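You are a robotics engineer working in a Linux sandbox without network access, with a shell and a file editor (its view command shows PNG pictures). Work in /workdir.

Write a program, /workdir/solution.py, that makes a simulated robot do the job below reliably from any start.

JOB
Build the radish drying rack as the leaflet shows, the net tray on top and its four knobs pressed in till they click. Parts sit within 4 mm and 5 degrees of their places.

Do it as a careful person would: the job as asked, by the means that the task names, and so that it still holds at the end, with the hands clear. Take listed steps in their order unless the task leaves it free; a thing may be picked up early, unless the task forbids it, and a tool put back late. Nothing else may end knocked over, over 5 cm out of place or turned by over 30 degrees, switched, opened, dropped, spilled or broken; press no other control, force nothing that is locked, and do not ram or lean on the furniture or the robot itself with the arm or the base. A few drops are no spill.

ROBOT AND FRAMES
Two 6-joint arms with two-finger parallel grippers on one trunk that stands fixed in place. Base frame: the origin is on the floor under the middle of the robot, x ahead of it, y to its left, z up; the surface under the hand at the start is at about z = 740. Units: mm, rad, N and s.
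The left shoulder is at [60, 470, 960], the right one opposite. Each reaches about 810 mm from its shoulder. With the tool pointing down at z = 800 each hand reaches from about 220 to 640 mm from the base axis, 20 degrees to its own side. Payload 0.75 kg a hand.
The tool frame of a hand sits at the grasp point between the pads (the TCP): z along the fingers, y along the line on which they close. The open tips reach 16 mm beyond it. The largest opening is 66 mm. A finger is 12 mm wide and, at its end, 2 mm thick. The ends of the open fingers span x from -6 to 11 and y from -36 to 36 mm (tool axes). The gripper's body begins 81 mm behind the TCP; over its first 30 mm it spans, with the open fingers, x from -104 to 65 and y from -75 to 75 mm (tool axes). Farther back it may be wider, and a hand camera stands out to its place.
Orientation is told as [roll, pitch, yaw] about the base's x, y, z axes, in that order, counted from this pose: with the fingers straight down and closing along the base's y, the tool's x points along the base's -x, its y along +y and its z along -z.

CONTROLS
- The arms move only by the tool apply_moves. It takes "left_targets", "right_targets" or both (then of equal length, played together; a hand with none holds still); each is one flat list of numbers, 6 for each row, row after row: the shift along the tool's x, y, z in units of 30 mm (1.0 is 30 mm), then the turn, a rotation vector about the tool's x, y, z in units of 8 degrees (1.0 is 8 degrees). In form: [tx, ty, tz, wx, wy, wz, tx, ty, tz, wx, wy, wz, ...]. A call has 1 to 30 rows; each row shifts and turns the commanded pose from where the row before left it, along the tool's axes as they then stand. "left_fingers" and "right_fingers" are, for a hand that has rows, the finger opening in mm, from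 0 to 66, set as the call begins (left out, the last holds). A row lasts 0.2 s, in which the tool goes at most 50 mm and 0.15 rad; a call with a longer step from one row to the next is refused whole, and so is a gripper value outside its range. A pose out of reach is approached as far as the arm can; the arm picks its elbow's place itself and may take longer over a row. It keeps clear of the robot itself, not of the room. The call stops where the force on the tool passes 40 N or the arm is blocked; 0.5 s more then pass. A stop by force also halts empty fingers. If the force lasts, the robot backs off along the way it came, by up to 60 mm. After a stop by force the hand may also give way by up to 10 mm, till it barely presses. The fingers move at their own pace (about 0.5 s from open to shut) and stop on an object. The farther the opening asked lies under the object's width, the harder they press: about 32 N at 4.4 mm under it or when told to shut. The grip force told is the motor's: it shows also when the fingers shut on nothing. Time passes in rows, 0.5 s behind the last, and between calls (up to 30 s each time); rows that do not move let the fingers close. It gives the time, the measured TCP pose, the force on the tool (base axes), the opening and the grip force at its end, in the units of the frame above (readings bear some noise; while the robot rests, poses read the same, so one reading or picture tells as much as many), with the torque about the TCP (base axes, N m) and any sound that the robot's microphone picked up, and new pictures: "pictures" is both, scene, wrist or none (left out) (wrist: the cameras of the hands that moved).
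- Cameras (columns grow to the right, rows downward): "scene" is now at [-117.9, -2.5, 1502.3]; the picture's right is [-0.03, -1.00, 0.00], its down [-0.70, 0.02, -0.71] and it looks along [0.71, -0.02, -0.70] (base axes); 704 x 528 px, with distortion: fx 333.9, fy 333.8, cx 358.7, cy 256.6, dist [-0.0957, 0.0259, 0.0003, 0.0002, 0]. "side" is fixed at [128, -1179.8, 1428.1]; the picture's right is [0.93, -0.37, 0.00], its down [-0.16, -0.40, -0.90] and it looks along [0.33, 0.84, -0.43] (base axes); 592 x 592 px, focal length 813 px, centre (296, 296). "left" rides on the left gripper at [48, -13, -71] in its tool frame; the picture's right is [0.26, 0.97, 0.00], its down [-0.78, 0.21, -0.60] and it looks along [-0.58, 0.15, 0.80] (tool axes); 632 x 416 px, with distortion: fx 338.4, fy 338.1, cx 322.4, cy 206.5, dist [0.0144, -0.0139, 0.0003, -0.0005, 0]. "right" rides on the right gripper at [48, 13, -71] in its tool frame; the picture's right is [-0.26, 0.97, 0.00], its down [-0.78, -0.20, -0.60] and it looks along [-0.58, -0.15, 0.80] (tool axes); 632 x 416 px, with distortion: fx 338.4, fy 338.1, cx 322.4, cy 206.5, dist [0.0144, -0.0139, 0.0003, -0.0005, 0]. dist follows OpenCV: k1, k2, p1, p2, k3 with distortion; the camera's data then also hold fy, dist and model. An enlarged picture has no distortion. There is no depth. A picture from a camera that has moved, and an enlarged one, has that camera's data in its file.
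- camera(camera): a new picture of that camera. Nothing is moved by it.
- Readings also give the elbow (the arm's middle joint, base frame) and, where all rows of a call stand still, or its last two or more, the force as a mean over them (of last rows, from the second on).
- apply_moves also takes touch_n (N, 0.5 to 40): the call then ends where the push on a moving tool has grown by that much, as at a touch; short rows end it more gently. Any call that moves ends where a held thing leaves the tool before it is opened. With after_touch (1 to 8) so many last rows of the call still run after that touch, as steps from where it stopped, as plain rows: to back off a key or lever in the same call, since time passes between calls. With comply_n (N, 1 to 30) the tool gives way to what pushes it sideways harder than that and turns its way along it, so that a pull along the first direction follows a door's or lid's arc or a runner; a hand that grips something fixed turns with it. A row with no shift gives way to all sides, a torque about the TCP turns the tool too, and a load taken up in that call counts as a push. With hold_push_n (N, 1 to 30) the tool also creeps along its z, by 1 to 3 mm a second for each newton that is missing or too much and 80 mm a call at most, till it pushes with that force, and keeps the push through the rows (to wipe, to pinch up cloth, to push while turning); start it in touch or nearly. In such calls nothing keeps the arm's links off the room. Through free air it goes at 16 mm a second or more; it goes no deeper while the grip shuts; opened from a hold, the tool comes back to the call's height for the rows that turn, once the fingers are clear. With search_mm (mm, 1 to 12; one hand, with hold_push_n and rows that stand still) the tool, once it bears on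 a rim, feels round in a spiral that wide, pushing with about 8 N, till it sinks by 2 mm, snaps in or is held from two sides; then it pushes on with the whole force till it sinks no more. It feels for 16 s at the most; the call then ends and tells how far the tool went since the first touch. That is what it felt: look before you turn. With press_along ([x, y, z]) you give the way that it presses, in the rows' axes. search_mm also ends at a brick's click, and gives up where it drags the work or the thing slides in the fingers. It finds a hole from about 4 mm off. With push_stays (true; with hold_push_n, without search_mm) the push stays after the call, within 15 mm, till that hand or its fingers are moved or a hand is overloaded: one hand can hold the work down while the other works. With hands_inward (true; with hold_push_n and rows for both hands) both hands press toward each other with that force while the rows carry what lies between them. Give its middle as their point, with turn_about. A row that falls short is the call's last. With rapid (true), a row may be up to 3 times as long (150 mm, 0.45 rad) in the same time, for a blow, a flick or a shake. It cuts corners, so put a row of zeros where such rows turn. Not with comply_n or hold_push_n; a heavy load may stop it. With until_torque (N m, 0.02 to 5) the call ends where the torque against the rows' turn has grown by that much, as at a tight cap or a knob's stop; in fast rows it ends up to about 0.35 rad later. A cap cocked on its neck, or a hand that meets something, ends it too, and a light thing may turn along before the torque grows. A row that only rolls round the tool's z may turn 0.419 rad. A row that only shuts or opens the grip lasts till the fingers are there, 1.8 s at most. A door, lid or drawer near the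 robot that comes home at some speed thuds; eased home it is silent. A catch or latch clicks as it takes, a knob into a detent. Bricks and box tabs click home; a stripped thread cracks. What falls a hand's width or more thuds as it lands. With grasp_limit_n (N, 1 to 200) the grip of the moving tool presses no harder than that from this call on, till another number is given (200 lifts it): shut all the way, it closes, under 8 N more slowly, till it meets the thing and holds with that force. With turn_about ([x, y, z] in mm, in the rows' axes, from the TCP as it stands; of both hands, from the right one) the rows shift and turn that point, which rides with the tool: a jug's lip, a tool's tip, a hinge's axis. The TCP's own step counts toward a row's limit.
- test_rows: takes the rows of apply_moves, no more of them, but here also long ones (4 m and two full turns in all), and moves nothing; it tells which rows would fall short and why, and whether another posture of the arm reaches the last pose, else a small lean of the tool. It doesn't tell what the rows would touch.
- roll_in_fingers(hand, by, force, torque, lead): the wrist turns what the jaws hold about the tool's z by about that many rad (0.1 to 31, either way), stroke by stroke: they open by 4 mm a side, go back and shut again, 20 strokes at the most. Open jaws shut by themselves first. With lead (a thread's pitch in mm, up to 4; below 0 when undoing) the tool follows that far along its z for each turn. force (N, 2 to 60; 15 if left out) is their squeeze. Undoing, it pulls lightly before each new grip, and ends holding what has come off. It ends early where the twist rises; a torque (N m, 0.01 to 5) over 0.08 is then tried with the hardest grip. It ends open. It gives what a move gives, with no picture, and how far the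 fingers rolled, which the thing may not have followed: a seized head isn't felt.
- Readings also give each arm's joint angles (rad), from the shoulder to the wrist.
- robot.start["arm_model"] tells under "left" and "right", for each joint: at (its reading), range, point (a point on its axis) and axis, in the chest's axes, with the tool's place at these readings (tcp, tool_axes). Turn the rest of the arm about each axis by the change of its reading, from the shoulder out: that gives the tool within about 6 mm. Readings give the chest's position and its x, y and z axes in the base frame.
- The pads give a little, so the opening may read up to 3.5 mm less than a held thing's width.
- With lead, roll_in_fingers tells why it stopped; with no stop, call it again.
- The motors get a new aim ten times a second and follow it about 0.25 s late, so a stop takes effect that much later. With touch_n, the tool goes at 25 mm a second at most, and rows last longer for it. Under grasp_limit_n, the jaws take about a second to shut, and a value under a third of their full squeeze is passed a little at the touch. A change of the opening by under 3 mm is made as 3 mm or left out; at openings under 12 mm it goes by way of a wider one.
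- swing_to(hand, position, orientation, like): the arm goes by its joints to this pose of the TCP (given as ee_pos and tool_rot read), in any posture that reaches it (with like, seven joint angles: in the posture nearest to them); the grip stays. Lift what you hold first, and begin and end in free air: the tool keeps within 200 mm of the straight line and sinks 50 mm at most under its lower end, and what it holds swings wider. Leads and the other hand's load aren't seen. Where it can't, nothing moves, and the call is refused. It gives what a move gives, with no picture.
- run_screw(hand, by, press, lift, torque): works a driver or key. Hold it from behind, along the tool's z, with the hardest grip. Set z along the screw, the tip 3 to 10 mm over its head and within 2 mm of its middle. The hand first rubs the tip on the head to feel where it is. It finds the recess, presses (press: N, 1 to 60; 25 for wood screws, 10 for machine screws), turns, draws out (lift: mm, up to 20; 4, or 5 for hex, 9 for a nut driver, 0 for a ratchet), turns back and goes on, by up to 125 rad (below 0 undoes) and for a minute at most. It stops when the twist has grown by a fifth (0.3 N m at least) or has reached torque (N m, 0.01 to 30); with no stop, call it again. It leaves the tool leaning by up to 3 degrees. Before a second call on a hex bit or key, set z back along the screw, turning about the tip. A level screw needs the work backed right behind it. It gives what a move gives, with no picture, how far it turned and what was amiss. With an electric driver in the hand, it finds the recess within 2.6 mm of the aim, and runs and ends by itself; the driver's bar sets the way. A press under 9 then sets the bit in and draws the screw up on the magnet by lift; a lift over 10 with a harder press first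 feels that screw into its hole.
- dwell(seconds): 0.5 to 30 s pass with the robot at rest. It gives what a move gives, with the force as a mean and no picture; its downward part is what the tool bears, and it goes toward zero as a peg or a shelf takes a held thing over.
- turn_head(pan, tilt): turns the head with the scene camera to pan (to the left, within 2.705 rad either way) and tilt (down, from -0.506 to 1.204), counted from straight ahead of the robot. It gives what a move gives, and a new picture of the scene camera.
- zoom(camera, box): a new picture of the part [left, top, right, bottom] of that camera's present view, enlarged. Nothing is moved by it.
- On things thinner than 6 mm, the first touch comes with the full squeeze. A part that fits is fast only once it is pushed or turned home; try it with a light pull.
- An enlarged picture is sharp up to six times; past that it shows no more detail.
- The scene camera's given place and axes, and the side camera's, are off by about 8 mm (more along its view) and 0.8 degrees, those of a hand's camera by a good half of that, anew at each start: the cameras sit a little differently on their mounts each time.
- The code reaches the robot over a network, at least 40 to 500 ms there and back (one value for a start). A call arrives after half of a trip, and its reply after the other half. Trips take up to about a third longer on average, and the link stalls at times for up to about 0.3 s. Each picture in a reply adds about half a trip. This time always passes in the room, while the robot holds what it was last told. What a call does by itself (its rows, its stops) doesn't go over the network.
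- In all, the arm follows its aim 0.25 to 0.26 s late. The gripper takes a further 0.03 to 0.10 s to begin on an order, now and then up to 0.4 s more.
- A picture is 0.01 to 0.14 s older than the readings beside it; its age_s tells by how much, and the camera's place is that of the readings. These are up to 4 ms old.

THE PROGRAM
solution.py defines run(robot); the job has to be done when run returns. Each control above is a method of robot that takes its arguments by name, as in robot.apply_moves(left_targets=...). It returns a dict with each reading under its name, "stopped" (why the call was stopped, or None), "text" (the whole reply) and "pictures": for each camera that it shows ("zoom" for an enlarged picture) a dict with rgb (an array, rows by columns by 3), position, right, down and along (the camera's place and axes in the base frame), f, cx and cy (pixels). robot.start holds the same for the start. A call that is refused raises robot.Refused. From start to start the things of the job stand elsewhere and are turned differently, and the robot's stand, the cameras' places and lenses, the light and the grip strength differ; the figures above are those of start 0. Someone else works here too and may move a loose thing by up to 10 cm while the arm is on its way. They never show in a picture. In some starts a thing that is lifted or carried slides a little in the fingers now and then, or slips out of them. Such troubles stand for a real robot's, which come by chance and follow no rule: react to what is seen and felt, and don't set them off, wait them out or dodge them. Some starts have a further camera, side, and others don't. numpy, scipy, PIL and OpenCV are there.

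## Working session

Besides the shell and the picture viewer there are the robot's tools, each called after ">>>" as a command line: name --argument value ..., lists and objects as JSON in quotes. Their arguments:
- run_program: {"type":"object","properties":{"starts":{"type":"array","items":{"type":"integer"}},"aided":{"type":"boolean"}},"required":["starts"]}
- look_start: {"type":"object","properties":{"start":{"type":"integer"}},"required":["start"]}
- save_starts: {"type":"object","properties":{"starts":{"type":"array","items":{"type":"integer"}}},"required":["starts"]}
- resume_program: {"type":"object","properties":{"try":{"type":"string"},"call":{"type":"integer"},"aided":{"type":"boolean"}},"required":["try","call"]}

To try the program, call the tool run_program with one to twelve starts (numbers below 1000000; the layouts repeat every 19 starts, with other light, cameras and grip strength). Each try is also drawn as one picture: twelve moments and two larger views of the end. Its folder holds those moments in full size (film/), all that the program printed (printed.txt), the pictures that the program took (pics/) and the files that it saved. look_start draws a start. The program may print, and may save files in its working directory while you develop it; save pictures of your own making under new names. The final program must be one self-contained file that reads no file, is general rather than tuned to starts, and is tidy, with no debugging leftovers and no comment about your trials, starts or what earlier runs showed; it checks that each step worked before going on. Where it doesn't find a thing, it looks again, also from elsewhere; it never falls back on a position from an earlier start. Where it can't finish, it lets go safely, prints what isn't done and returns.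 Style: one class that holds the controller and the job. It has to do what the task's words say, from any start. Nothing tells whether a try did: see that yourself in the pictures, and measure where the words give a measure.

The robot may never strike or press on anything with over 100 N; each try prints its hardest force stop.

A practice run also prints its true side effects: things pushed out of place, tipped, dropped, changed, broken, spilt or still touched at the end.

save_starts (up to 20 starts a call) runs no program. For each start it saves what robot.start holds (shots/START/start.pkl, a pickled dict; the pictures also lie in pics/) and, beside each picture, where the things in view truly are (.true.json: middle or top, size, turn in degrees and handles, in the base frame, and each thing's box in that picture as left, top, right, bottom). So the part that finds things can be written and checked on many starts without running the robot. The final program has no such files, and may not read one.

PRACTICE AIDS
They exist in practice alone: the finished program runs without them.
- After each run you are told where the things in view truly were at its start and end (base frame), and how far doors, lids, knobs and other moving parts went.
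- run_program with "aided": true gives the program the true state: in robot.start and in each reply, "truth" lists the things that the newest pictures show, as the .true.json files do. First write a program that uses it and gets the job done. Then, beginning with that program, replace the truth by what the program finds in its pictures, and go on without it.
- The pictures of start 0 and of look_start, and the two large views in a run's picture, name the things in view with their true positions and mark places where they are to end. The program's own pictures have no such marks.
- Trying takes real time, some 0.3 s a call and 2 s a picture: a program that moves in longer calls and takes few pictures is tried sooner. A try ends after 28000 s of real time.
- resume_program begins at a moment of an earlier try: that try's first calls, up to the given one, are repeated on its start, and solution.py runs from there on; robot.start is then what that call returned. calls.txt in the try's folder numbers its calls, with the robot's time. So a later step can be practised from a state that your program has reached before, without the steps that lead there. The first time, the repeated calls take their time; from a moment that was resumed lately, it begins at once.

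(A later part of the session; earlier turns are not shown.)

```bash
cd /workdir && sed -n 420,720p src/h_job.py
```

```text
            height = (world(arm.held) - world(frame(goal, seat)))[2, 3]
            self.lift(arm, carry(arm.held.T, foot(arm.held)), HOVER - height)

    def leave(self, arm, seat, goal):
        """Leaves the load at goal, a pose in the frame of seat (None: on the table), and checks that it sits there."""
        thing = arm.held
        for attempt in range(6):
            arm.slack, hold = np.eye(4), thing.T
            lean, whim = LEANS[thing.kind] * (1 + 0.09 * attempt), 0.7 * (self.setbacks + attempt // 2)
            T = best_leaving(arm, thing.kind, hold, world(frame(goal, seat)), self.points(thing), whim)[1]
            if T is None:
                raise RuntimeError(f"the {thing.kind} cannot be set down as it is held")
            goal = inverse(world(frame(np.eye(4), seat))) @ T @ hold
            self.travel(arm, shifted(T, HOVER * UP))
            self.look(arm, seat)
            seated = False
            try:
                seated = angle_between(hold[:3, 2], thing.T[:3, 2]) < 5 and self.lower(arm, seat, goal, lean)
            finally:
                if not seated:
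                    self.draw_out(arm, seat, goal)
            if seated:
                break
        else:
            raise RuntimeError(f"the {thing.kind} does not go into its place")
        self.release(arm, seat, goal)
        self.look(arm, thing, 4.0)
        off = inverse(goal) @ thing.T
        if seat and (np.linalg.norm(off[:3, 3]) > 3 or angle_between(off[:3, 2], UP) > (2 if thing.kind in TRAYS else 4)):
            attach(thing, None)

    def move(self, plan, seat, goal):
        if plan.cost == np.inf:
            raise RuntimeError("a part cannot be brought to its place")
        arm, thing = plan.arm, plan.thing
        self.make_way(arm)
        if not arm.held:
            self.seize(arm, thing, plan.hold)
            self.lift(arm, carry(thing.T, foot(thing)), HOVER)
            self.look(arm, None)
        self.leave(arm, seat, goal)

    def press(self, knob):
        """Presses a knob down with the shut fingers, ever harder, till it clicks."""
        points, options = self.points(knob), []
        for arm, tilt in itertools.product(self.arms, range(0, 57, 8)):
            arm.slack = np.eye(4)
            top = carry(world(knob), KNOB_HEAD * UP)
            poses = [pose(top) @ spin @ pose(turn=leaning(0, tilt)) @ pose(-FINGERTIP) for spin in SPINS]
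            cost, T = best_station(arm, poses, points, None, 0.7 * self.setbacks)
            options.append((cost + tilt / 25 + np.linalg.norm(place_of(arm.hand) - top) / 2000, arm, T))
        _, arm, T = min(options, key=lambda option: option[0])
        if T is None:
            raise RuntimeError("a knob cannot be reached from above")
        self.make_way(arm)
        self.travel(arm, shifted(T, HOVER * UP), opening=30)
        self.look(arm, knob, 2.0)
        self.set_fingers(arm, 0)
        top = carry(world(knob), KNOB_HEAD * UP)
        self.slide(arm, FINGERTIP, top + 5 * UP, 4)
        self.settle(arm, FINGERTIP, top + 2 * UP, 1.0)
        aims, motion, trim = [arm.aim], jacobian(arm.q), np.zeros(3)
        for push in np.arange(4, 52, 3.5):
            aims.append(aims[0] - push * motion[2] / STIFFNESS[1] + np.linalg.inv(motion)[:, :3] @ trim)
            self.send(arm, aims[-1:])
            trim += 0.7 * (top - carry(arm.hand.T, FINGERTIP)) * (1, 1, 0)
            if self.snapped or arm.force[2] > 35.5:
                break
        self.send(arm, aims[::-1])
        self.lift(arm, FINGERTIP, HOVER)
        if not self.snapped:
            raise RuntimeError("a knob does not click")
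        self.snapped = False

    # ------------------------------------------------------------ building

    def loose(self, kind):
        """The parts of a kind that are not in the rack: one that is in a hand, or else all."""
        held = of_kind([arm.held for arm in self.arms if arm.held], kind)
        return held or [thing for thing in of_kind(self.things, kind) if lineage(thing)[-1].kind != TRAYS[0]]

    def choose_site(self, base, knob_cost):
        """A pose for the rack that both arms reach well, if possible where its base stands now."""
        knobs, trays = self.loose("knob"), of_kind(self.things, *TRAYS)
        around = np.r_[self.fence, skins(of_kind(self.things, "board", *TRAYS[1:]))]
        around = around[np.unique(np.round(around[:, :2] / 6), axis=0, return_index=True)[1]]
        options = [(0.0, base.T)] + [(1.5, T) for T in SITES]
        options = [(cost + site_cost(self.arms, T, around), T) for cost, T in options]
        ways = {tray.kind: takings(self.arms, tray, self.points(tray, *knobs)) for tray in trays}
        points, best = self.points(*knobs, *trays), (np.inf, None)
        for cost, T in sorted(options, key=lambda option: option[0]):
            if cost >= best[0]:
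                break
            track = sweep(base.T, T, 20)
            cost += sum(knob_cost for knob in knobs if in_the_way(track, skins([knob]), 12))
            if cost >= best[0] or in_the_way(track, around, 8):
                continue
            for more in building_costs(self.arms, T, {k: ways[k] for k in TRAYS[T is base.T:]}, points):
                cost += max(0, more - 3)
                if cost >= best[0]:
                    break
            else:
                best = (cost, T)
        if best[1] is None:
            raise RuntimeError("there is no room for the rack")
        return best[1]

    def free_spots(self, thing, later):
        """Spots on the table for a thing: in reach, in view and clear of the present and the later things."""
        others, eye = [other for other in self.things + later if other is not thing], place_of(self.lens)
        spots = PLAN[::5, ::5][~grown(~self.table, 50)[::5, ::5]]
        room = KDTree(obstacles(others, self.fence)[:, :2]).query(spots)[0]
        spots = np.c_[spots, np.full(len(spots), TABLE_Z)]
        seen = cast(others, eye, unit(spots + 10 * UP - eye))[3] < 0
        reach = np.min([np.linalg.norm((spots - arm.shoulder)[:, :2], axis=1) for arm in self.arms], axis=0)
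        order = np.abs(reach - 400) / 100 + 100 / (room + 1) + np.linalg.norm(spots - place_of(thing), axis=1) / 400
        spots = [spots[k] for k in np.argsort(order) if room[k] > 45 and seen[k] and reach[k] < 620]
        while spots:
            yield spots[0]
            spots = [spot for spot in spots if np.linalg.norm(spot - spots[0]) > 90]

    def lay_aside(self, thing, goals, later, cost):
        """Lays a post or knob where it can be taken to a goal at less than this cost, among the later things."""
        now, then = self.points(thing), obstacles([other for other in later if other is not thing], self.fence)
        ways = takings(self.arms, thing, now, makeshift=True)
        for T in (T for spot in self.free_spots(thing, later) for T in resting_poses(thing.kind, spot)):
            plan = best_move(ways, T, now)
            onward = takings(self.arms, part(thing.kind, T), then) if plan.cost < np.inf else []
            if any(best_move(onward, goal, then).cost < cost for goal in goals):
                self.move(plan, None, T)
                return True
        return False

    def put_back(self, arm):
        """Leaves a hand's load out of the way: a post in a board, a tray where it was, or else on a free spot."""
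        thing, points = arm.held, self.points(arm.held)
        spots, posts = list(self.free_spots(thing, [])), skins(of_kind(self.things, "post"))
        poses = [T for spot in spots for T in resting_poses(thing.kind, spot)]
        poses += [set_down(thing.kind, pose(spot) @ spin @ pose(turn=world(thing)[:3, :3]))
                  for spot in spots for spin in SPINS[::3]]
        if thing.kind in TRAYS:
            poses = [T for T in [thing.origin] + poses if gap_around(T, points) > 3]
        options = [(None, T) for T in poses]
        if thing.kind == "post" and self.setbacks <= PATIENCE:
            options[:0] = [(board, pose(hole)) for board in of_kind(self.things, "board") for hole in HOLES
                           if np.linalg.norm(posts - carry(world(board), hole), axis=1).min() > 20]
        for seat, goal in options:
            if best_leaving(arm, thing.kind, thing.T, world(frame(goal, seat)), points)[0] < np.inf:
                return self.leave(arm, seat, goal)
        raise RuntimeError(f"there is no place to put the {thing.kind} down")

    def clear_site(self):
        """Lays aside one knob or stray post that the rack would cover, hide or put out of reach; tells if it did."""
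        base, eye = of_kind(self.things, TRAYS[0])[0], place_of(self.lens)
        track = [part(TRAYS[0], T) for T in sweep(base.T, self.site, 40)[1:-1]]
        for thing in list(self.awkward):
            built = rack(self.site, len(TRAYS) - (thing.kind == "post"))
            later = built + track + of_kind(self.things, "board", "knob")
            goals = [world(built[-1]) @ pose(corner) for corner in CORNERS]
            points = obstacles([other for other in later if other is not thing], self.fence)
            hidden = cast(built, eye, unit(place_of(thing) - eye)[None])[3][0] >= 0
            ways = [] if hidden else takings(self.arms, thing, points)
            if any(best_move(ways, goal, points).cost < FAIR_COST + 1 for goal in goals):
                self.awkward.remove(thing)
            elif self.lay_aside(thing, goals, later, FAIR_COST):
                return True
        return False

    def set_base(self, base):
        """Slides the drip tray to where the rack can be built; at full reach it is too heavy to lift."""
        self.site = self.choose_site(base, np.inf)
        if self.site is base.T:
            return
        points = self.points(base)
        plan = best_slide(takings(self.arms, base, points), self.site, points)
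        if plan.cost == np.inf:
            raise RuntimeError("the drip tray cannot be brought to its place")
        arm, self.surveyed = plan.arm, False
        self.make_way(arm)
        self.seize(arm, base, plan.hold)
        try:
            track = [T @ inverse(base.T) for T in sweep(world(base), self.site, 7)]
            self.drive(arm, [self.reach(arm, shifted(T, 3 * UP)) for T in track])
            self.settle(arm, TCP, track[-1][:3, 3], 1.5, 2)
        finally:
            self.release(arm, None, pose((*place_of(base)[:2], TABLE_Z), about_z(bearing(world(base)[:, 0]))))

    def delay(self, thing, shoulder):
        """Orders posts or knobs: stray ones first, then those that bar the way to a knob, then the nearest."""
        barring = any(np.linalg.norm(place_of(other) - place_of(thing)) < 130 for other in self.awkward)
        return np.linalg.norm(place_of(thing) - shoulder) + 1000 * (thing.parent is not None) - 150 * barring

    def fill_corner(self, tray, corners):
        """Puts a post or knob into one of these corners of a tray, or lays one ready for that."""
        kind, options = fastener(tray), []
        for corner in corners:
            goal = pose(corner + KNOB_PROUD * (kind == "knob") * UP)
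            shoulder = self.arms[not any(corner is left for left in ordered_corners(tray)[:2])].shoulder
            for thing in sorted(self.loose(kind), key=lambda t: self.delay(t, shoulder)):
                plan = self.plan(thing, world(tray) @ goal)
                if plan.cost < FAIR_COST:
                    return self.move(plan, tray, goal)
                options.append((plan, goal))
        if not options:
            raise RuntimeError(f"a {kind} is not to be found")
        plan, goal = min(options, key=lambda option: option[0].cost)
        for thing in self.loose(kind) if plan.cost > FAIR_COST + 3 else []:
            if self.lay_aside(thing, [world(tray) @ pose(c) for c in corners], self.things, min(plan.cost - 2, 2 * FAIR_COST)):
                return
        self.move(plan, tray, goal)

    def stack(self, below):
        """Sets the next tray on the four posts."""
        tray = self.loose(TRAYS[TRAYS.index(below.kind) + 1])[0]
        self.move(self.plan(tray, world(below) @ pose(TIER * UP)), below, pose(TIER * UP))
        self.surveyed &= tray.parent is None

    def fasten(self, tray, seats):
        """Presses the next knob that stands in the top tray; tells whether one was waiting."""
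        self.clicked &= {k for k, knob in enumerate(seats) if knob}
        for k, knob in enumerate(seats):
            if knob and k not in self.clicked:
                self.press(knob)
                self.clicked.add(k)
                self.surveyed &= len(self.clicked) < len(seats)
                return True
        return False

    def advance(self):
        """Does the next thing that the leaflet asks for; tells whether anything was left to do."""
        if not self.calibrated:
            self.calibrate()
        if not self.surveyed:
            self.survey()
        base = of_kind(self.things, TRAYS[0])[0]
        built, top = family(self.things, base), top_tray(self.things, base)
        tier, corners = TRAYS.index(top.kind), ordered_corners(top)
        seats = [standing_in(built, top, corner) for corner in corners]
        empty = [corner for corner, thing in zip(corners, seats) if not thing]
        if len(built) == 1 and (self.site is None or not same_stand(self.site, world(base))):
            self.site = self.choose_site(base, 0.3)
        settled = len(built) > 1 or same_stand(self.site, world(base))
        self.site = world(base) if settled else self.site
        self.step = min(1 + 2 * tier + (not empty), len(STEPS) - 1) if settled else 0
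        due = STEPS[self.step][1]
        for arm in self.arms:
            if arm.held:
                if arm.held.kind != due or not empty and due == "knob" or self.setbacks > PATIENCE - 2:
                    self.put_back(arm)
                    return True
                break
        else:
            if self.fasten(top, seats) if due == "knob" else self.clear_site():
                return True
        if not settled:
            self.set_base(base)
        elif empty:
            self.fill_corner(top, empty)
            self.surveyed &= len(empty) > 1 or due == "knob"
        elif due in TRAYS:
            self.stack(top)
        else:
            return False
        return True

    def get_clear(self):
        """Opens the empty hands and takes the arms away."""
        for arm in self.arms:
            if not arm.held and arm.width < 27:
                self.set_fingers(arm, 40)
        self.park(*self.arms)

    def work(self):
        """Builds the rack; after each trouble it looks at everything again."""
        trouble = "it takes too many steps"
        for _ in range(70):
            try:
                if self.setbacks and not self.surveyed:
                    self.get_clear()
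                if not self.advance():
                    print("The rack is built and its four knobs have clicked.")
                    return
                self.setbacks = 0
            except (RuntimeError, self.robot.Refused) as error:
                self.surveyed, self.setbacks = False, self.setbacks + 1
                if self.setbacks > PATIENCE:
                    trouble = error
                    break
        for arm in self.arms * 2:
            with contextlib.suppress(RuntimeError, self.robot.Refused):
                if arm.held:
                    self.put_back(arm)
        with contextlib.suppress(RuntimeError, self.robot.Refused):
            self.get_clear()
        print(f"Not done: {', '.join(name for name, _ in STEPS[self.step:])} ({trouble}).")


def run(robot):
    RackBuilder(robot).work()
```

```bash
cd /workdir && cat src/e_arms.py && cat dev/w.py && cat my/g1.py my/w2.py
```

```text
# ---------------------------------------------------------------- arms and hands

UPPER_ARM, UPPER_BEND, FOREARM, HAND_LENGTH = 305.86, 0.196, 300.0, 199.8
JOINT_LOW = np.array([-1.9, -1.5, 0.6, -2.6, 0.22, -2.98])
JOINT_HIGH = np.array([1.9, 1.22, 2.95, 2.6, 2.12, 2.98])
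FRICTION = np.array([1.5, 4.5, 6.0, 2.0, 2.0, 2.0]) / 1000  # how far an aim runs ahead of its joint, unloaded
STIFFNESS = np.array([230, 230, 230, 45, 45, 45]) * 1e3  # N mm per rad
LINK_WEIGHTS = np.array([10.9, 11.0, 5.15])  # N, as if at the elbow, the wrist and the TCP
EASY_LOAD = 13.2e3  # N mm; with an eighth more the shoulder can no longer lift
SHIFT_GRID = np.array(list(itertools.product(range(-4, 5), repeat=3)), float)
ERROR_SPREAD = np.r_[np.full(6, 0.05), spread(12, 1.2), spread(1, 0.3)]
MOUNTS = {"left": (48, -12.7, -70, -0.544, -0.4181, 1.2642),
          "right": (48, 12.7, -70, -0.4479, -0.5822, 1.7592)}
HAND_BODY = [block((-28, 28), (-75, 75), (-115, -78), DARK), block((-112, 0), (-32, 32), (-160, -86), DARK),
             hull([(x, y, z) for x, z in ((25, -70), (57, -66), (66, -78), (25, -115)) for y in (-26, 26)], DARK),
             block((-38, 38), (-45, 45), (-225, -110), DARK)]


def finger_shape(side):
    blade = [(x, y, 16.2) for x in (-1.55, 8.36) for y in (0, 2)]
    blade += [(x, y, -39.7) for x, y in ((21.1, 5.46), (19.67, 26.3), (-21.43, 5.46), (-20.43, 26.3))]
    knuckle = [(x, y, z) for y in (5.5, 30)
               for x, z in ((19.6, -36.7), (28.6, -45.7), (32.6, -53.7), (29.6, -65), (-22.4, -39.7), (-30.4, -65))]
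    return shape([], [hull(np.multiply(blade, (1, side, 1)), DARK)], [hull(np.multiply(knuckle, (1, side, 1)), DARK)])


def make_arm(name):
    """An arm: its joints as read (q) and as commanded (aim), its errors, and the nodes of its hand."""
    side = 1 if name == "left" else -1
    hand = frame(np.eye(4))
    return SimpleNamespace(
        name=name, side=side, shoulder=np.array([60.0, 470 * side, 960]), hand=hand, held=None,
        q=None, aim=None, way=np.zeros(6), sag=np.zeros(6), width=66.0, force=np.zeros(3),
        errors=np.zeros(18), slack=np.eye(4), sightings=[], camera=frame(twist(np.array(MOUNTS[name])), hand),
        body=frame(np.eye(4), hand, shape(hidden=HAND_BODY), kind="hand"),
        fingers=[frame(np.eye(4), hand, finger_shape(s), kind="finger") for s in (-1, 1)])


def elbow_and_wrist(q):
    upper, fore = q[1] + UPPER_BEND, q[1] + q[2]
    elbow = UPPER_ARM * np.array([np.sin(upper), 0, np.cos(upper)])
    return np.array([elbow, elbow + FOREARM * np.array([np.sin(fore), 0, np.cos(fore)])]) @ about_z(q[0]).T


def forward(q):
    """The tool's pose, seen from the shoulder."""
    R = about_z(q[0]) @ about_y(q[1] + q[2]) @ about_z(q[3]) @ about_y(q[4]) @ about_z(q[5])
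    return pose(elbow_and_wrist(q)[1] + HAND_LENGTH * R[:, 2], R)


def backward(T):
    """The joints for a tool pose seen from the shoulder, elbow up; None if it lies too far."""
    wrist = T[:3, 3] - HAND_LENGTH * T[:3, 2]
    out, span = np.hypot(*wrist[:2]), np.linalg.norm(wrist)
    cosine = (UPPER_ARM ** 2 + span ** 2 - FOREARM ** 2) / (2 * UPPER_ARM * span)
    if cosine > 1:
        return None
    upper = np.arctan2(out, wrist[2]) - np.arccos(cosine)
    fore = np.arctan2(out - UPPER_ARM * np.sin(upper), wrist[2] - UPPER_ARM * np.cos(upper))
    M = (about_z(bearing(wrist)) @ about_y(fore)).T @ T[:3, :3]
    return np.array([bearing(wrist), upper - UPPER_BEND, fore - upper + UPPER_BEND, np.arctan2(M[1, 2], M[0, 2]),
                     np.arccos(np.clip(M[2, 2], -1, 1)), np.arctan2(M[2, 1], -M[2, 0])])


def jacobian(q):
    """How the tool shifts and turns, in base axes, with each joint."""
    T = forward(q)
    moved = [forward(q + step) for step in 1e-5 * np.eye(6)]
    return 1e5 * np.array([np.r_[M[:3, 3] - T[:3, 3], rotation_vector(M[:3, :3] @ T[:3, :3].T)] for M in moved]).T


def modelled_pose(arm, q, errors):
    """Where the hand truly is at these readings, given the errors of the joints, the base and the tool."""
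    return shifted(twist(errors[6:12]) @ forward(q + errors[:6]) @ twist(errors[12:]), arm.shoulder)


def hand_pose(arm, q):
    return modelled_pose(arm, q, arm.errors) @ arm.slack


def joints_for(arm, T, margin=0.0):
    """The readings that truly put the hand at T; None if they lie beyond the limits less a margin."""
    errors = arm.errors
    q = backward(inverse(twist(errors[6:12])) @ shifted(T, -arm.shoulder) @ inverse(twist(errors[12:]) @ arm.slack))
    if q is None:
        return None
    q = wrap(q - errors[:6])
    return q if np.all((q > JOINT_LOW + margin) & (q < JOINT_HIGH - margin)) else None


def learn_errors(arm):
    """Fits the arm's errors to the poses in which its camera has seen the hand."""
    def misses(x):
        return np.concatenate([untwist(inverse(modelled_pose(arm, q, x * ERROR_SPREAD)) @ T) / doubt
                               for q, T, doubt in arm.sightings] + [x])

    arm.errors = least_squares(misses, arm.errors / ERROR_SPREAD, loss="soft_l1", f_scale=2.5, max_nfev=12).x * ERROR_SPREAD


def shoulder_load(q, load):
    """The torque on the shoulder from the weight of the arm, and of a load that has its pose in the hand."""
    T, outward = forward(q), about_z(q[0])[:, 0]
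    torque = LINK_WEIGHTS @ np.vstack([elbow_and_wrist(q), T[:3, 3]]) @ outward
    return torque + (WEIGHTS[load.kind] * carry(T, load.T[:3, 3]) @ outward if load else 0)


def friction(arm, q):
    """The joints' friction at q; the shoulder's grows with its load."""
    return FRICTION + (0, 0.26 * shoulder_load(q, arm.held) / STIFFNESS[1], 0, 0, 0, 0)


def aim_for(arm, q):
    """The aims that bring the joints to q, on the way that they are going."""
    return q + FRICTION + friction(arm, q) * (arm.way - 1) + arm.sag


def give_way(way, step, band):
    """What joints do when their aims step: how far they move, and how far they then pull against their friction."""
    strain = way * band + step
    return strain - np.clip(strain, -band, band), np.clip(strain / band, -1, 1)


def shift_for(arm, q, way, point, goal, height_weight, caution):
    """The shift of the command that brings a point of the hand nearest to goal, whichever joints stick.

    The more caution, the less the shift differs from the way to goal itself.
    """
    here = carry(hand_pose(arm, q), point)
    motion = 1e5 * np.array([carry(hand_pose(arm, q + step), point) - here for step in 1e-5 * np.eye(6)])
    steps = np.linalg.inv(jacobian(q))[:, :3].T
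    best = miss = goal - here
    bands = np.outer((0.75, 1.25), friction(arm, q))
    for size in (4.5, 1.2, 0.3):
        shifts = best + size * SHIFT_GRID
        cost = (caution * (shifts - miss) ** 2).sum(1)
        for band in bands:
            cost += (((give_way(way, shifts @ steps, band)[0] @ motion - miss) * (1, 1, height_weight)) ** 2).sum(1)
        best = shifts[cost.argmin()]
    return best


def leaning(heading, tilt, roll=0.0):
    """A tool that points down and leans its tips toward heading, the camera behind them; degrees of tilt and roll."""
    return about_z(heading) @ about_y(np.pi - np.radians(tilt)) @ about_z(np.radians(roll))


def rows_between(aims):
    """The rows of apply_moves that take the commanded pose through these joint aims."""
    poses = [forward(aim) for aim in aims]
    steps = [untwist(inverse(A) @ B) for A, B in zip(poses, poses[1:])]
    return np.array(steps) / np.r_[np.full(3, 30), np.full(3, np.radians(8))]


def joint_line(start, end, step=38.0, eased=True):
    """Joint vectors from start (left out) to end, with the tool going step mm a row at most."""
    A, B = forward(start), forward(end)
    length = max(np.abs(end - start)[:3].max() * 400, np.linalg.norm(B[:3, 3] - A[:3, 3]))
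    count = int(max(length / step, np.abs(end - start).max() / 0.12)) + 1
    while True:
        share = np.arange(count + 1) / count
        share = 0.2 * share + 0.4 * (1 - np.cos(np.pi * share)) if eased else share
        path = start + np.outer(share, end - start)
        rows = rows_between(path)
        excess = max(np.linalg.norm(rows[:, :3], axis=1).max() * 30 / step, np.linalg.norm(rows[:, 3:], axis=1).max() / 0.88)
        if excess <= 1:
            return list(path[1:])
        count = int(count * excess) + 1


_fit=fit;LAST={}
def fit(views,things,free,wanted=None,search=True):
    g,l=_fit(views,things,free,wanted,search);LAST.update(views=views,groups=g,left=l);return g,l
def _n(s): return f'[{len(s.robot.log)-1} {s.robot.t:.0f}s]'
def _pic(s,tag):
    for k,v in enumerate(LAST.get('views',[])):
        cv2.imwrite(f'fit_{len(s.robot.log)-1:04d}_{tag.replace(" ","_")}{k or ""}.jpg',draw(v,LAST['groups'],1.5 if v.size[0]<800 else 1)[...,::-1],[1,80])
def _r(v): return ' '.join(f'{x:.1f}' for x in v)
class X(RackBuilder):
    def advance(s):
        try: return super().advance()
        except (RuntimeError,s.robot.Refused) as e:
            tb=traceback.extract_tb(e.__traceback__)
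            say(_n(s),'!!!',e,'<','<'.join(f.name for f in tb[::-1][:7]));s.errs=getattr(s,'errs',[])+[f'{len(s.robot.log)-1}:{e}'];raise
    def read(s,r):
        super().read(r)
        if r.get('heard') and hasattr(s.robot,'log'): say(_n(s),'HEARD',r['heard'])
    def survey(s):
        try: super().survey()
        finally:
            say(_n(s),'survey',str({k:s.missing(k) for k in COUNTS if s.missing(k)}),'; '.join(f'{t.kind} {place_of(t)[0]:.0f},{place_of(t)[1]:.0f},{place_of(t)[2]-740:.0f}' for t in s.things if t.parent is None),'built',len(family(s.things,of_kind(s.things,TRAYS[0])[0])) if s.things else 0)
    def calibrate_arm(s,arm,tray):
        super().calibrate_arm(arm,tray)
        res=[deg(untwist(inverse(modelled_pose(arm,q,arm.errors))@T)) for q,T,_ in arm.sightings]
        say(_n(s),'calibrated',arm.name,len(res),'res',_r(np.abs(res).max(0)) if res else '','err',_r(np.degrees(arm.errors[:6])),'|',_r(deg(arm.errors[6:12])))
    def check_hold(s,arm,view):
        t=arm.held;h=t.T
        try: super().check_hold(arm,view)
        finally: s._h=f' hold {_r(deg(untwist(t.T@inverse(h))))} a={agreement(LAST["groups"])[0]:.2f}/{agreement(LAST["groups"])[1]}'
    def look(s,arm,target,play=1.0):
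        H=arm.hand.T;W=world(target) if target else None;s._h=''
        try: super().look(arm,target,play)
        finally:
            g=LAST['groups'];rel=''
            if target:
                d=carry(inverse(arm.hand.T),place_of(target))-carry(inverse(H),W[:3,3])
                rel=f'{target.kind} rel {_r(arm.hand.T[:3,:3]@d)} moved {_r(place_of(target)-W[:3,3])} a={agreement(g,[target])[0]:.2f}/{agreement(g,[target])[1]} all={agreement(g)[0]:.2f}/{agreement(g)[1]}'
            say(_n(s),'  look',arm.name[0],rel,s._h);_pic(s,target.kind if target else 'hold')
    def move(s,plan,seat,goal):
        if plan.cost<np.inf: say(_n(s),'MOVE',plan.thing.kind,_r(place_of(plan.thing)),'->',_r(world(frame(goal,seat))[:3,3]),plan.arm.name,f'cost {plan.cost:.1f} tilt-in-hand {angle_between(plan.hold[:3,2],-UP):.0f}')
        super().move(plan,seat,goal)
    def set_base(s,b):
        say(_n(s),'BASE',_r(place_of(b)),f'{np.degrees(bearing(b.T[:,0])):.0f}')
        try: super().set_base(b)
        finally: say(_n(s),'  site',_r(s.site[:3,3]),f'{np.degrees(bearing(s.site[:,0])):.0f}','got',_r(place_of(b)),f'{np.degrees(bearing(world(b)[:,0])):.0f}')
    def put_back(s,arm):
        say(_n(s),'PUT BACK',arm.held.kind);super().put_back(arm)
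    def lift(s,arm,point,by):
        n=len(s.robot.log);p=carry(arm.hand.T,point);super().lift(arm,point,by)
        say(_n(s),f'    lift n={len(s.robot.log)-n}',_r(carry(arm.hand.T,point)-p),'F',_r(arm.force))
    def set_fingers(s,arm,o):
        super().set_fingers(arm,o)
        if not o: say(_n(s),'  grip',f'{arm.width:.1f}')
    def settle(s,arm,point,goal,*a):
        n=len(s.robot.log);r=super().settle(arm,point,goal,*a)
        say(_n(s),f'    settle z={goal[2]-740:.1f} n={len(s.robot.log)-n} off',_r(carry(arm.hand.T,point)-goal),'F',_r(arm.force));return r
    def glide(s,arm,point,goal,heights,slant):
        n=len(s.robot.log);e0=carry(arm.hand.T,point)-goal;r=super().glide(arm,point,goal,heights,slant)
        say(_n(s),f'    glide n={len(s.robot.log)-n} from',_r(e0),'to',_r(r),'F',_r(arm.force));return r
    def truly(s,thing):
        if not s.robot.truth: return ''
        p=carry(world(thing),(29 if thing.kind=='post' else 4 if thing.kind=='knob' else 16)*UP)
        c=[t for t in s.robot.truth if thing.kind in t['name']]
        if not c: return ''
        t=min(c,key=lambda t:np.linalg.norm(t['centre']-p))
        return f"t{t['tilt']} z{t['centre'][2]:.0f} sway "+''.join(str(min(9,u['tilt'])) for u in s.robot.truth if 'post' in u['name'] and u is not t and np.linalg.norm(u['centre'][:2]-s.site[:2,3])<140 and u['centre'][2]>795)
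    def bear(s,arm,f):
        p=place_of(arm.hand);a=s.truly(arm.held);super().bear(arm,f)
        say(_n(s),'    bear',arm.held.kind,'went',_r(place_of(arm.hand)-p),'F',_r(arm.force),a,'->',s.truly(arm.held))
    def stroke(s,arm):
        p=place_of(arm.hand);a=s.truly(arm.held);super().stroke(arm)
        s.pre=f"went {_r(place_of(arm.hand)-p)} F {_r(arm.force)} {a} -> {s.truly(arm.held)}"
        say(_n(s),'    STROKE',s.pre)
    def square_up(s,arm,T,tol):
        n=len(s.robot.log);super().square_up(arm,T,tol)
        say(_n(s),f'    square n={len(s.robot.log)-n} off',_r(np.degrees(rotation_vector(T[:3,:3]@arm.hand.T[:3,:3].T))))
    def lower(s,arm,seat,goal,lean):
        r=super().lower(arm,seat,goal,lean);say(_n(s),'  lower',bool(r),_r(deg(untwist(inverse(world(frame(goal,seat)))@world(arm.held)))));return r
    def leave(s,arm,seat,goal):
        t=arm.held;super().leave(arm,seat,goal)
        if seat: say(_n(s),'  left','OK' if t.parent is seat else 'NOT SEATED',_r(carry(inverse(world(seat)),place_of(t))),f'tilt {angle_between(world(t)[:3,2],world(seat)[:3,2]):.1f}')
    def press(s,k):
        say(_n(s),'PRESS',_r(place_of(k)),f'z0={k.T[2,3]:.1f}')
        try: super().press(k)
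        finally: say(_n(s),'  pressed',f'F {max(r[a.name+"_ft_force"][2] for _,_,r in s.robot.log[-9:] if "t" in r and "left_ft_force" in r for a in s.arms):.1f}')
def run(robot):
    rb=Log(robot);x=X(rb);t0=time.process_time()
    try: x.work()
    except Exception: say(traceback.format_exc());print(traceback.format_exc())
    finally:
        print(f'{len(rb.log)} calls {rb.t:.0f}s cpu {time.process_time()-t0:.0f}',*getattr(x,'errs',[]),sep=' | ')
        for _,_,r in rb.log[1:]:
            for p in r.get('pictures',{}).values(): p['rgb']=cv2.imencode('.png',p['rgb'])[1]
        rb.save()
import sys,glob,re,collections
import numpy as np
for D in sorted(glob.glob(f'/workdir/runs/{sys.argv[1]}*')):
    kind=None;C=collections.Counter();L=open(D+'/dbg.txt').read().splitlines()
    for i,l in enumerate(L):
        m=re.search(r'MOVE (post|knob|\w+ tray)',l)
        if m: kind=m.group(1).split()[-1]
        if ' lower ' in l:
            v=np.array(l.split()[4:10],float);ok='True' in l
            why='ok' if ok else ('tilt' if np.hypot(v[3],v[4])>dict(post=.9,knob=2,tray=1.5)[kind] else 'side')+('@13' if v[2]>11.4 else '@in')
            C[kind+' '+why]+=1
    print(D[-8:],dict(sorted(C.items())))
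import sys;sys.path.insert(0,'/workdir/dev')
from jl import *
np.set_printoptions(precision=1,suppress=True,linewidth=220,floatmode='fixed')
d,h,a,b=sys.argv[1],sys.argv[2],int(sys.argv[3]),int(sys.argv[4])
L=joint_log(d,h);p=None
base=np.zeros(6)
for x in L:
    if a<=x.n<=b:
        R=forward(x.q)[:3,:3];c=about_z(-x.q[0])
        f=lambda v,s='%5.1f':' '.join(s%u for u in v)
        print(x.n,str(x.k.get(h+'_fingers',''))[:4].ljust(4),'F(r,t,z)',f(c@x.W[:3]),'M(r,t,z)',f(c@x.W[3:],'%4.0f'),'| aim-q',f(1000*(x.aim-x.q)),'| dq',f(1000*(x.q-p.q)) if p else '',x.r.get('heard') or '')
    p=x
```

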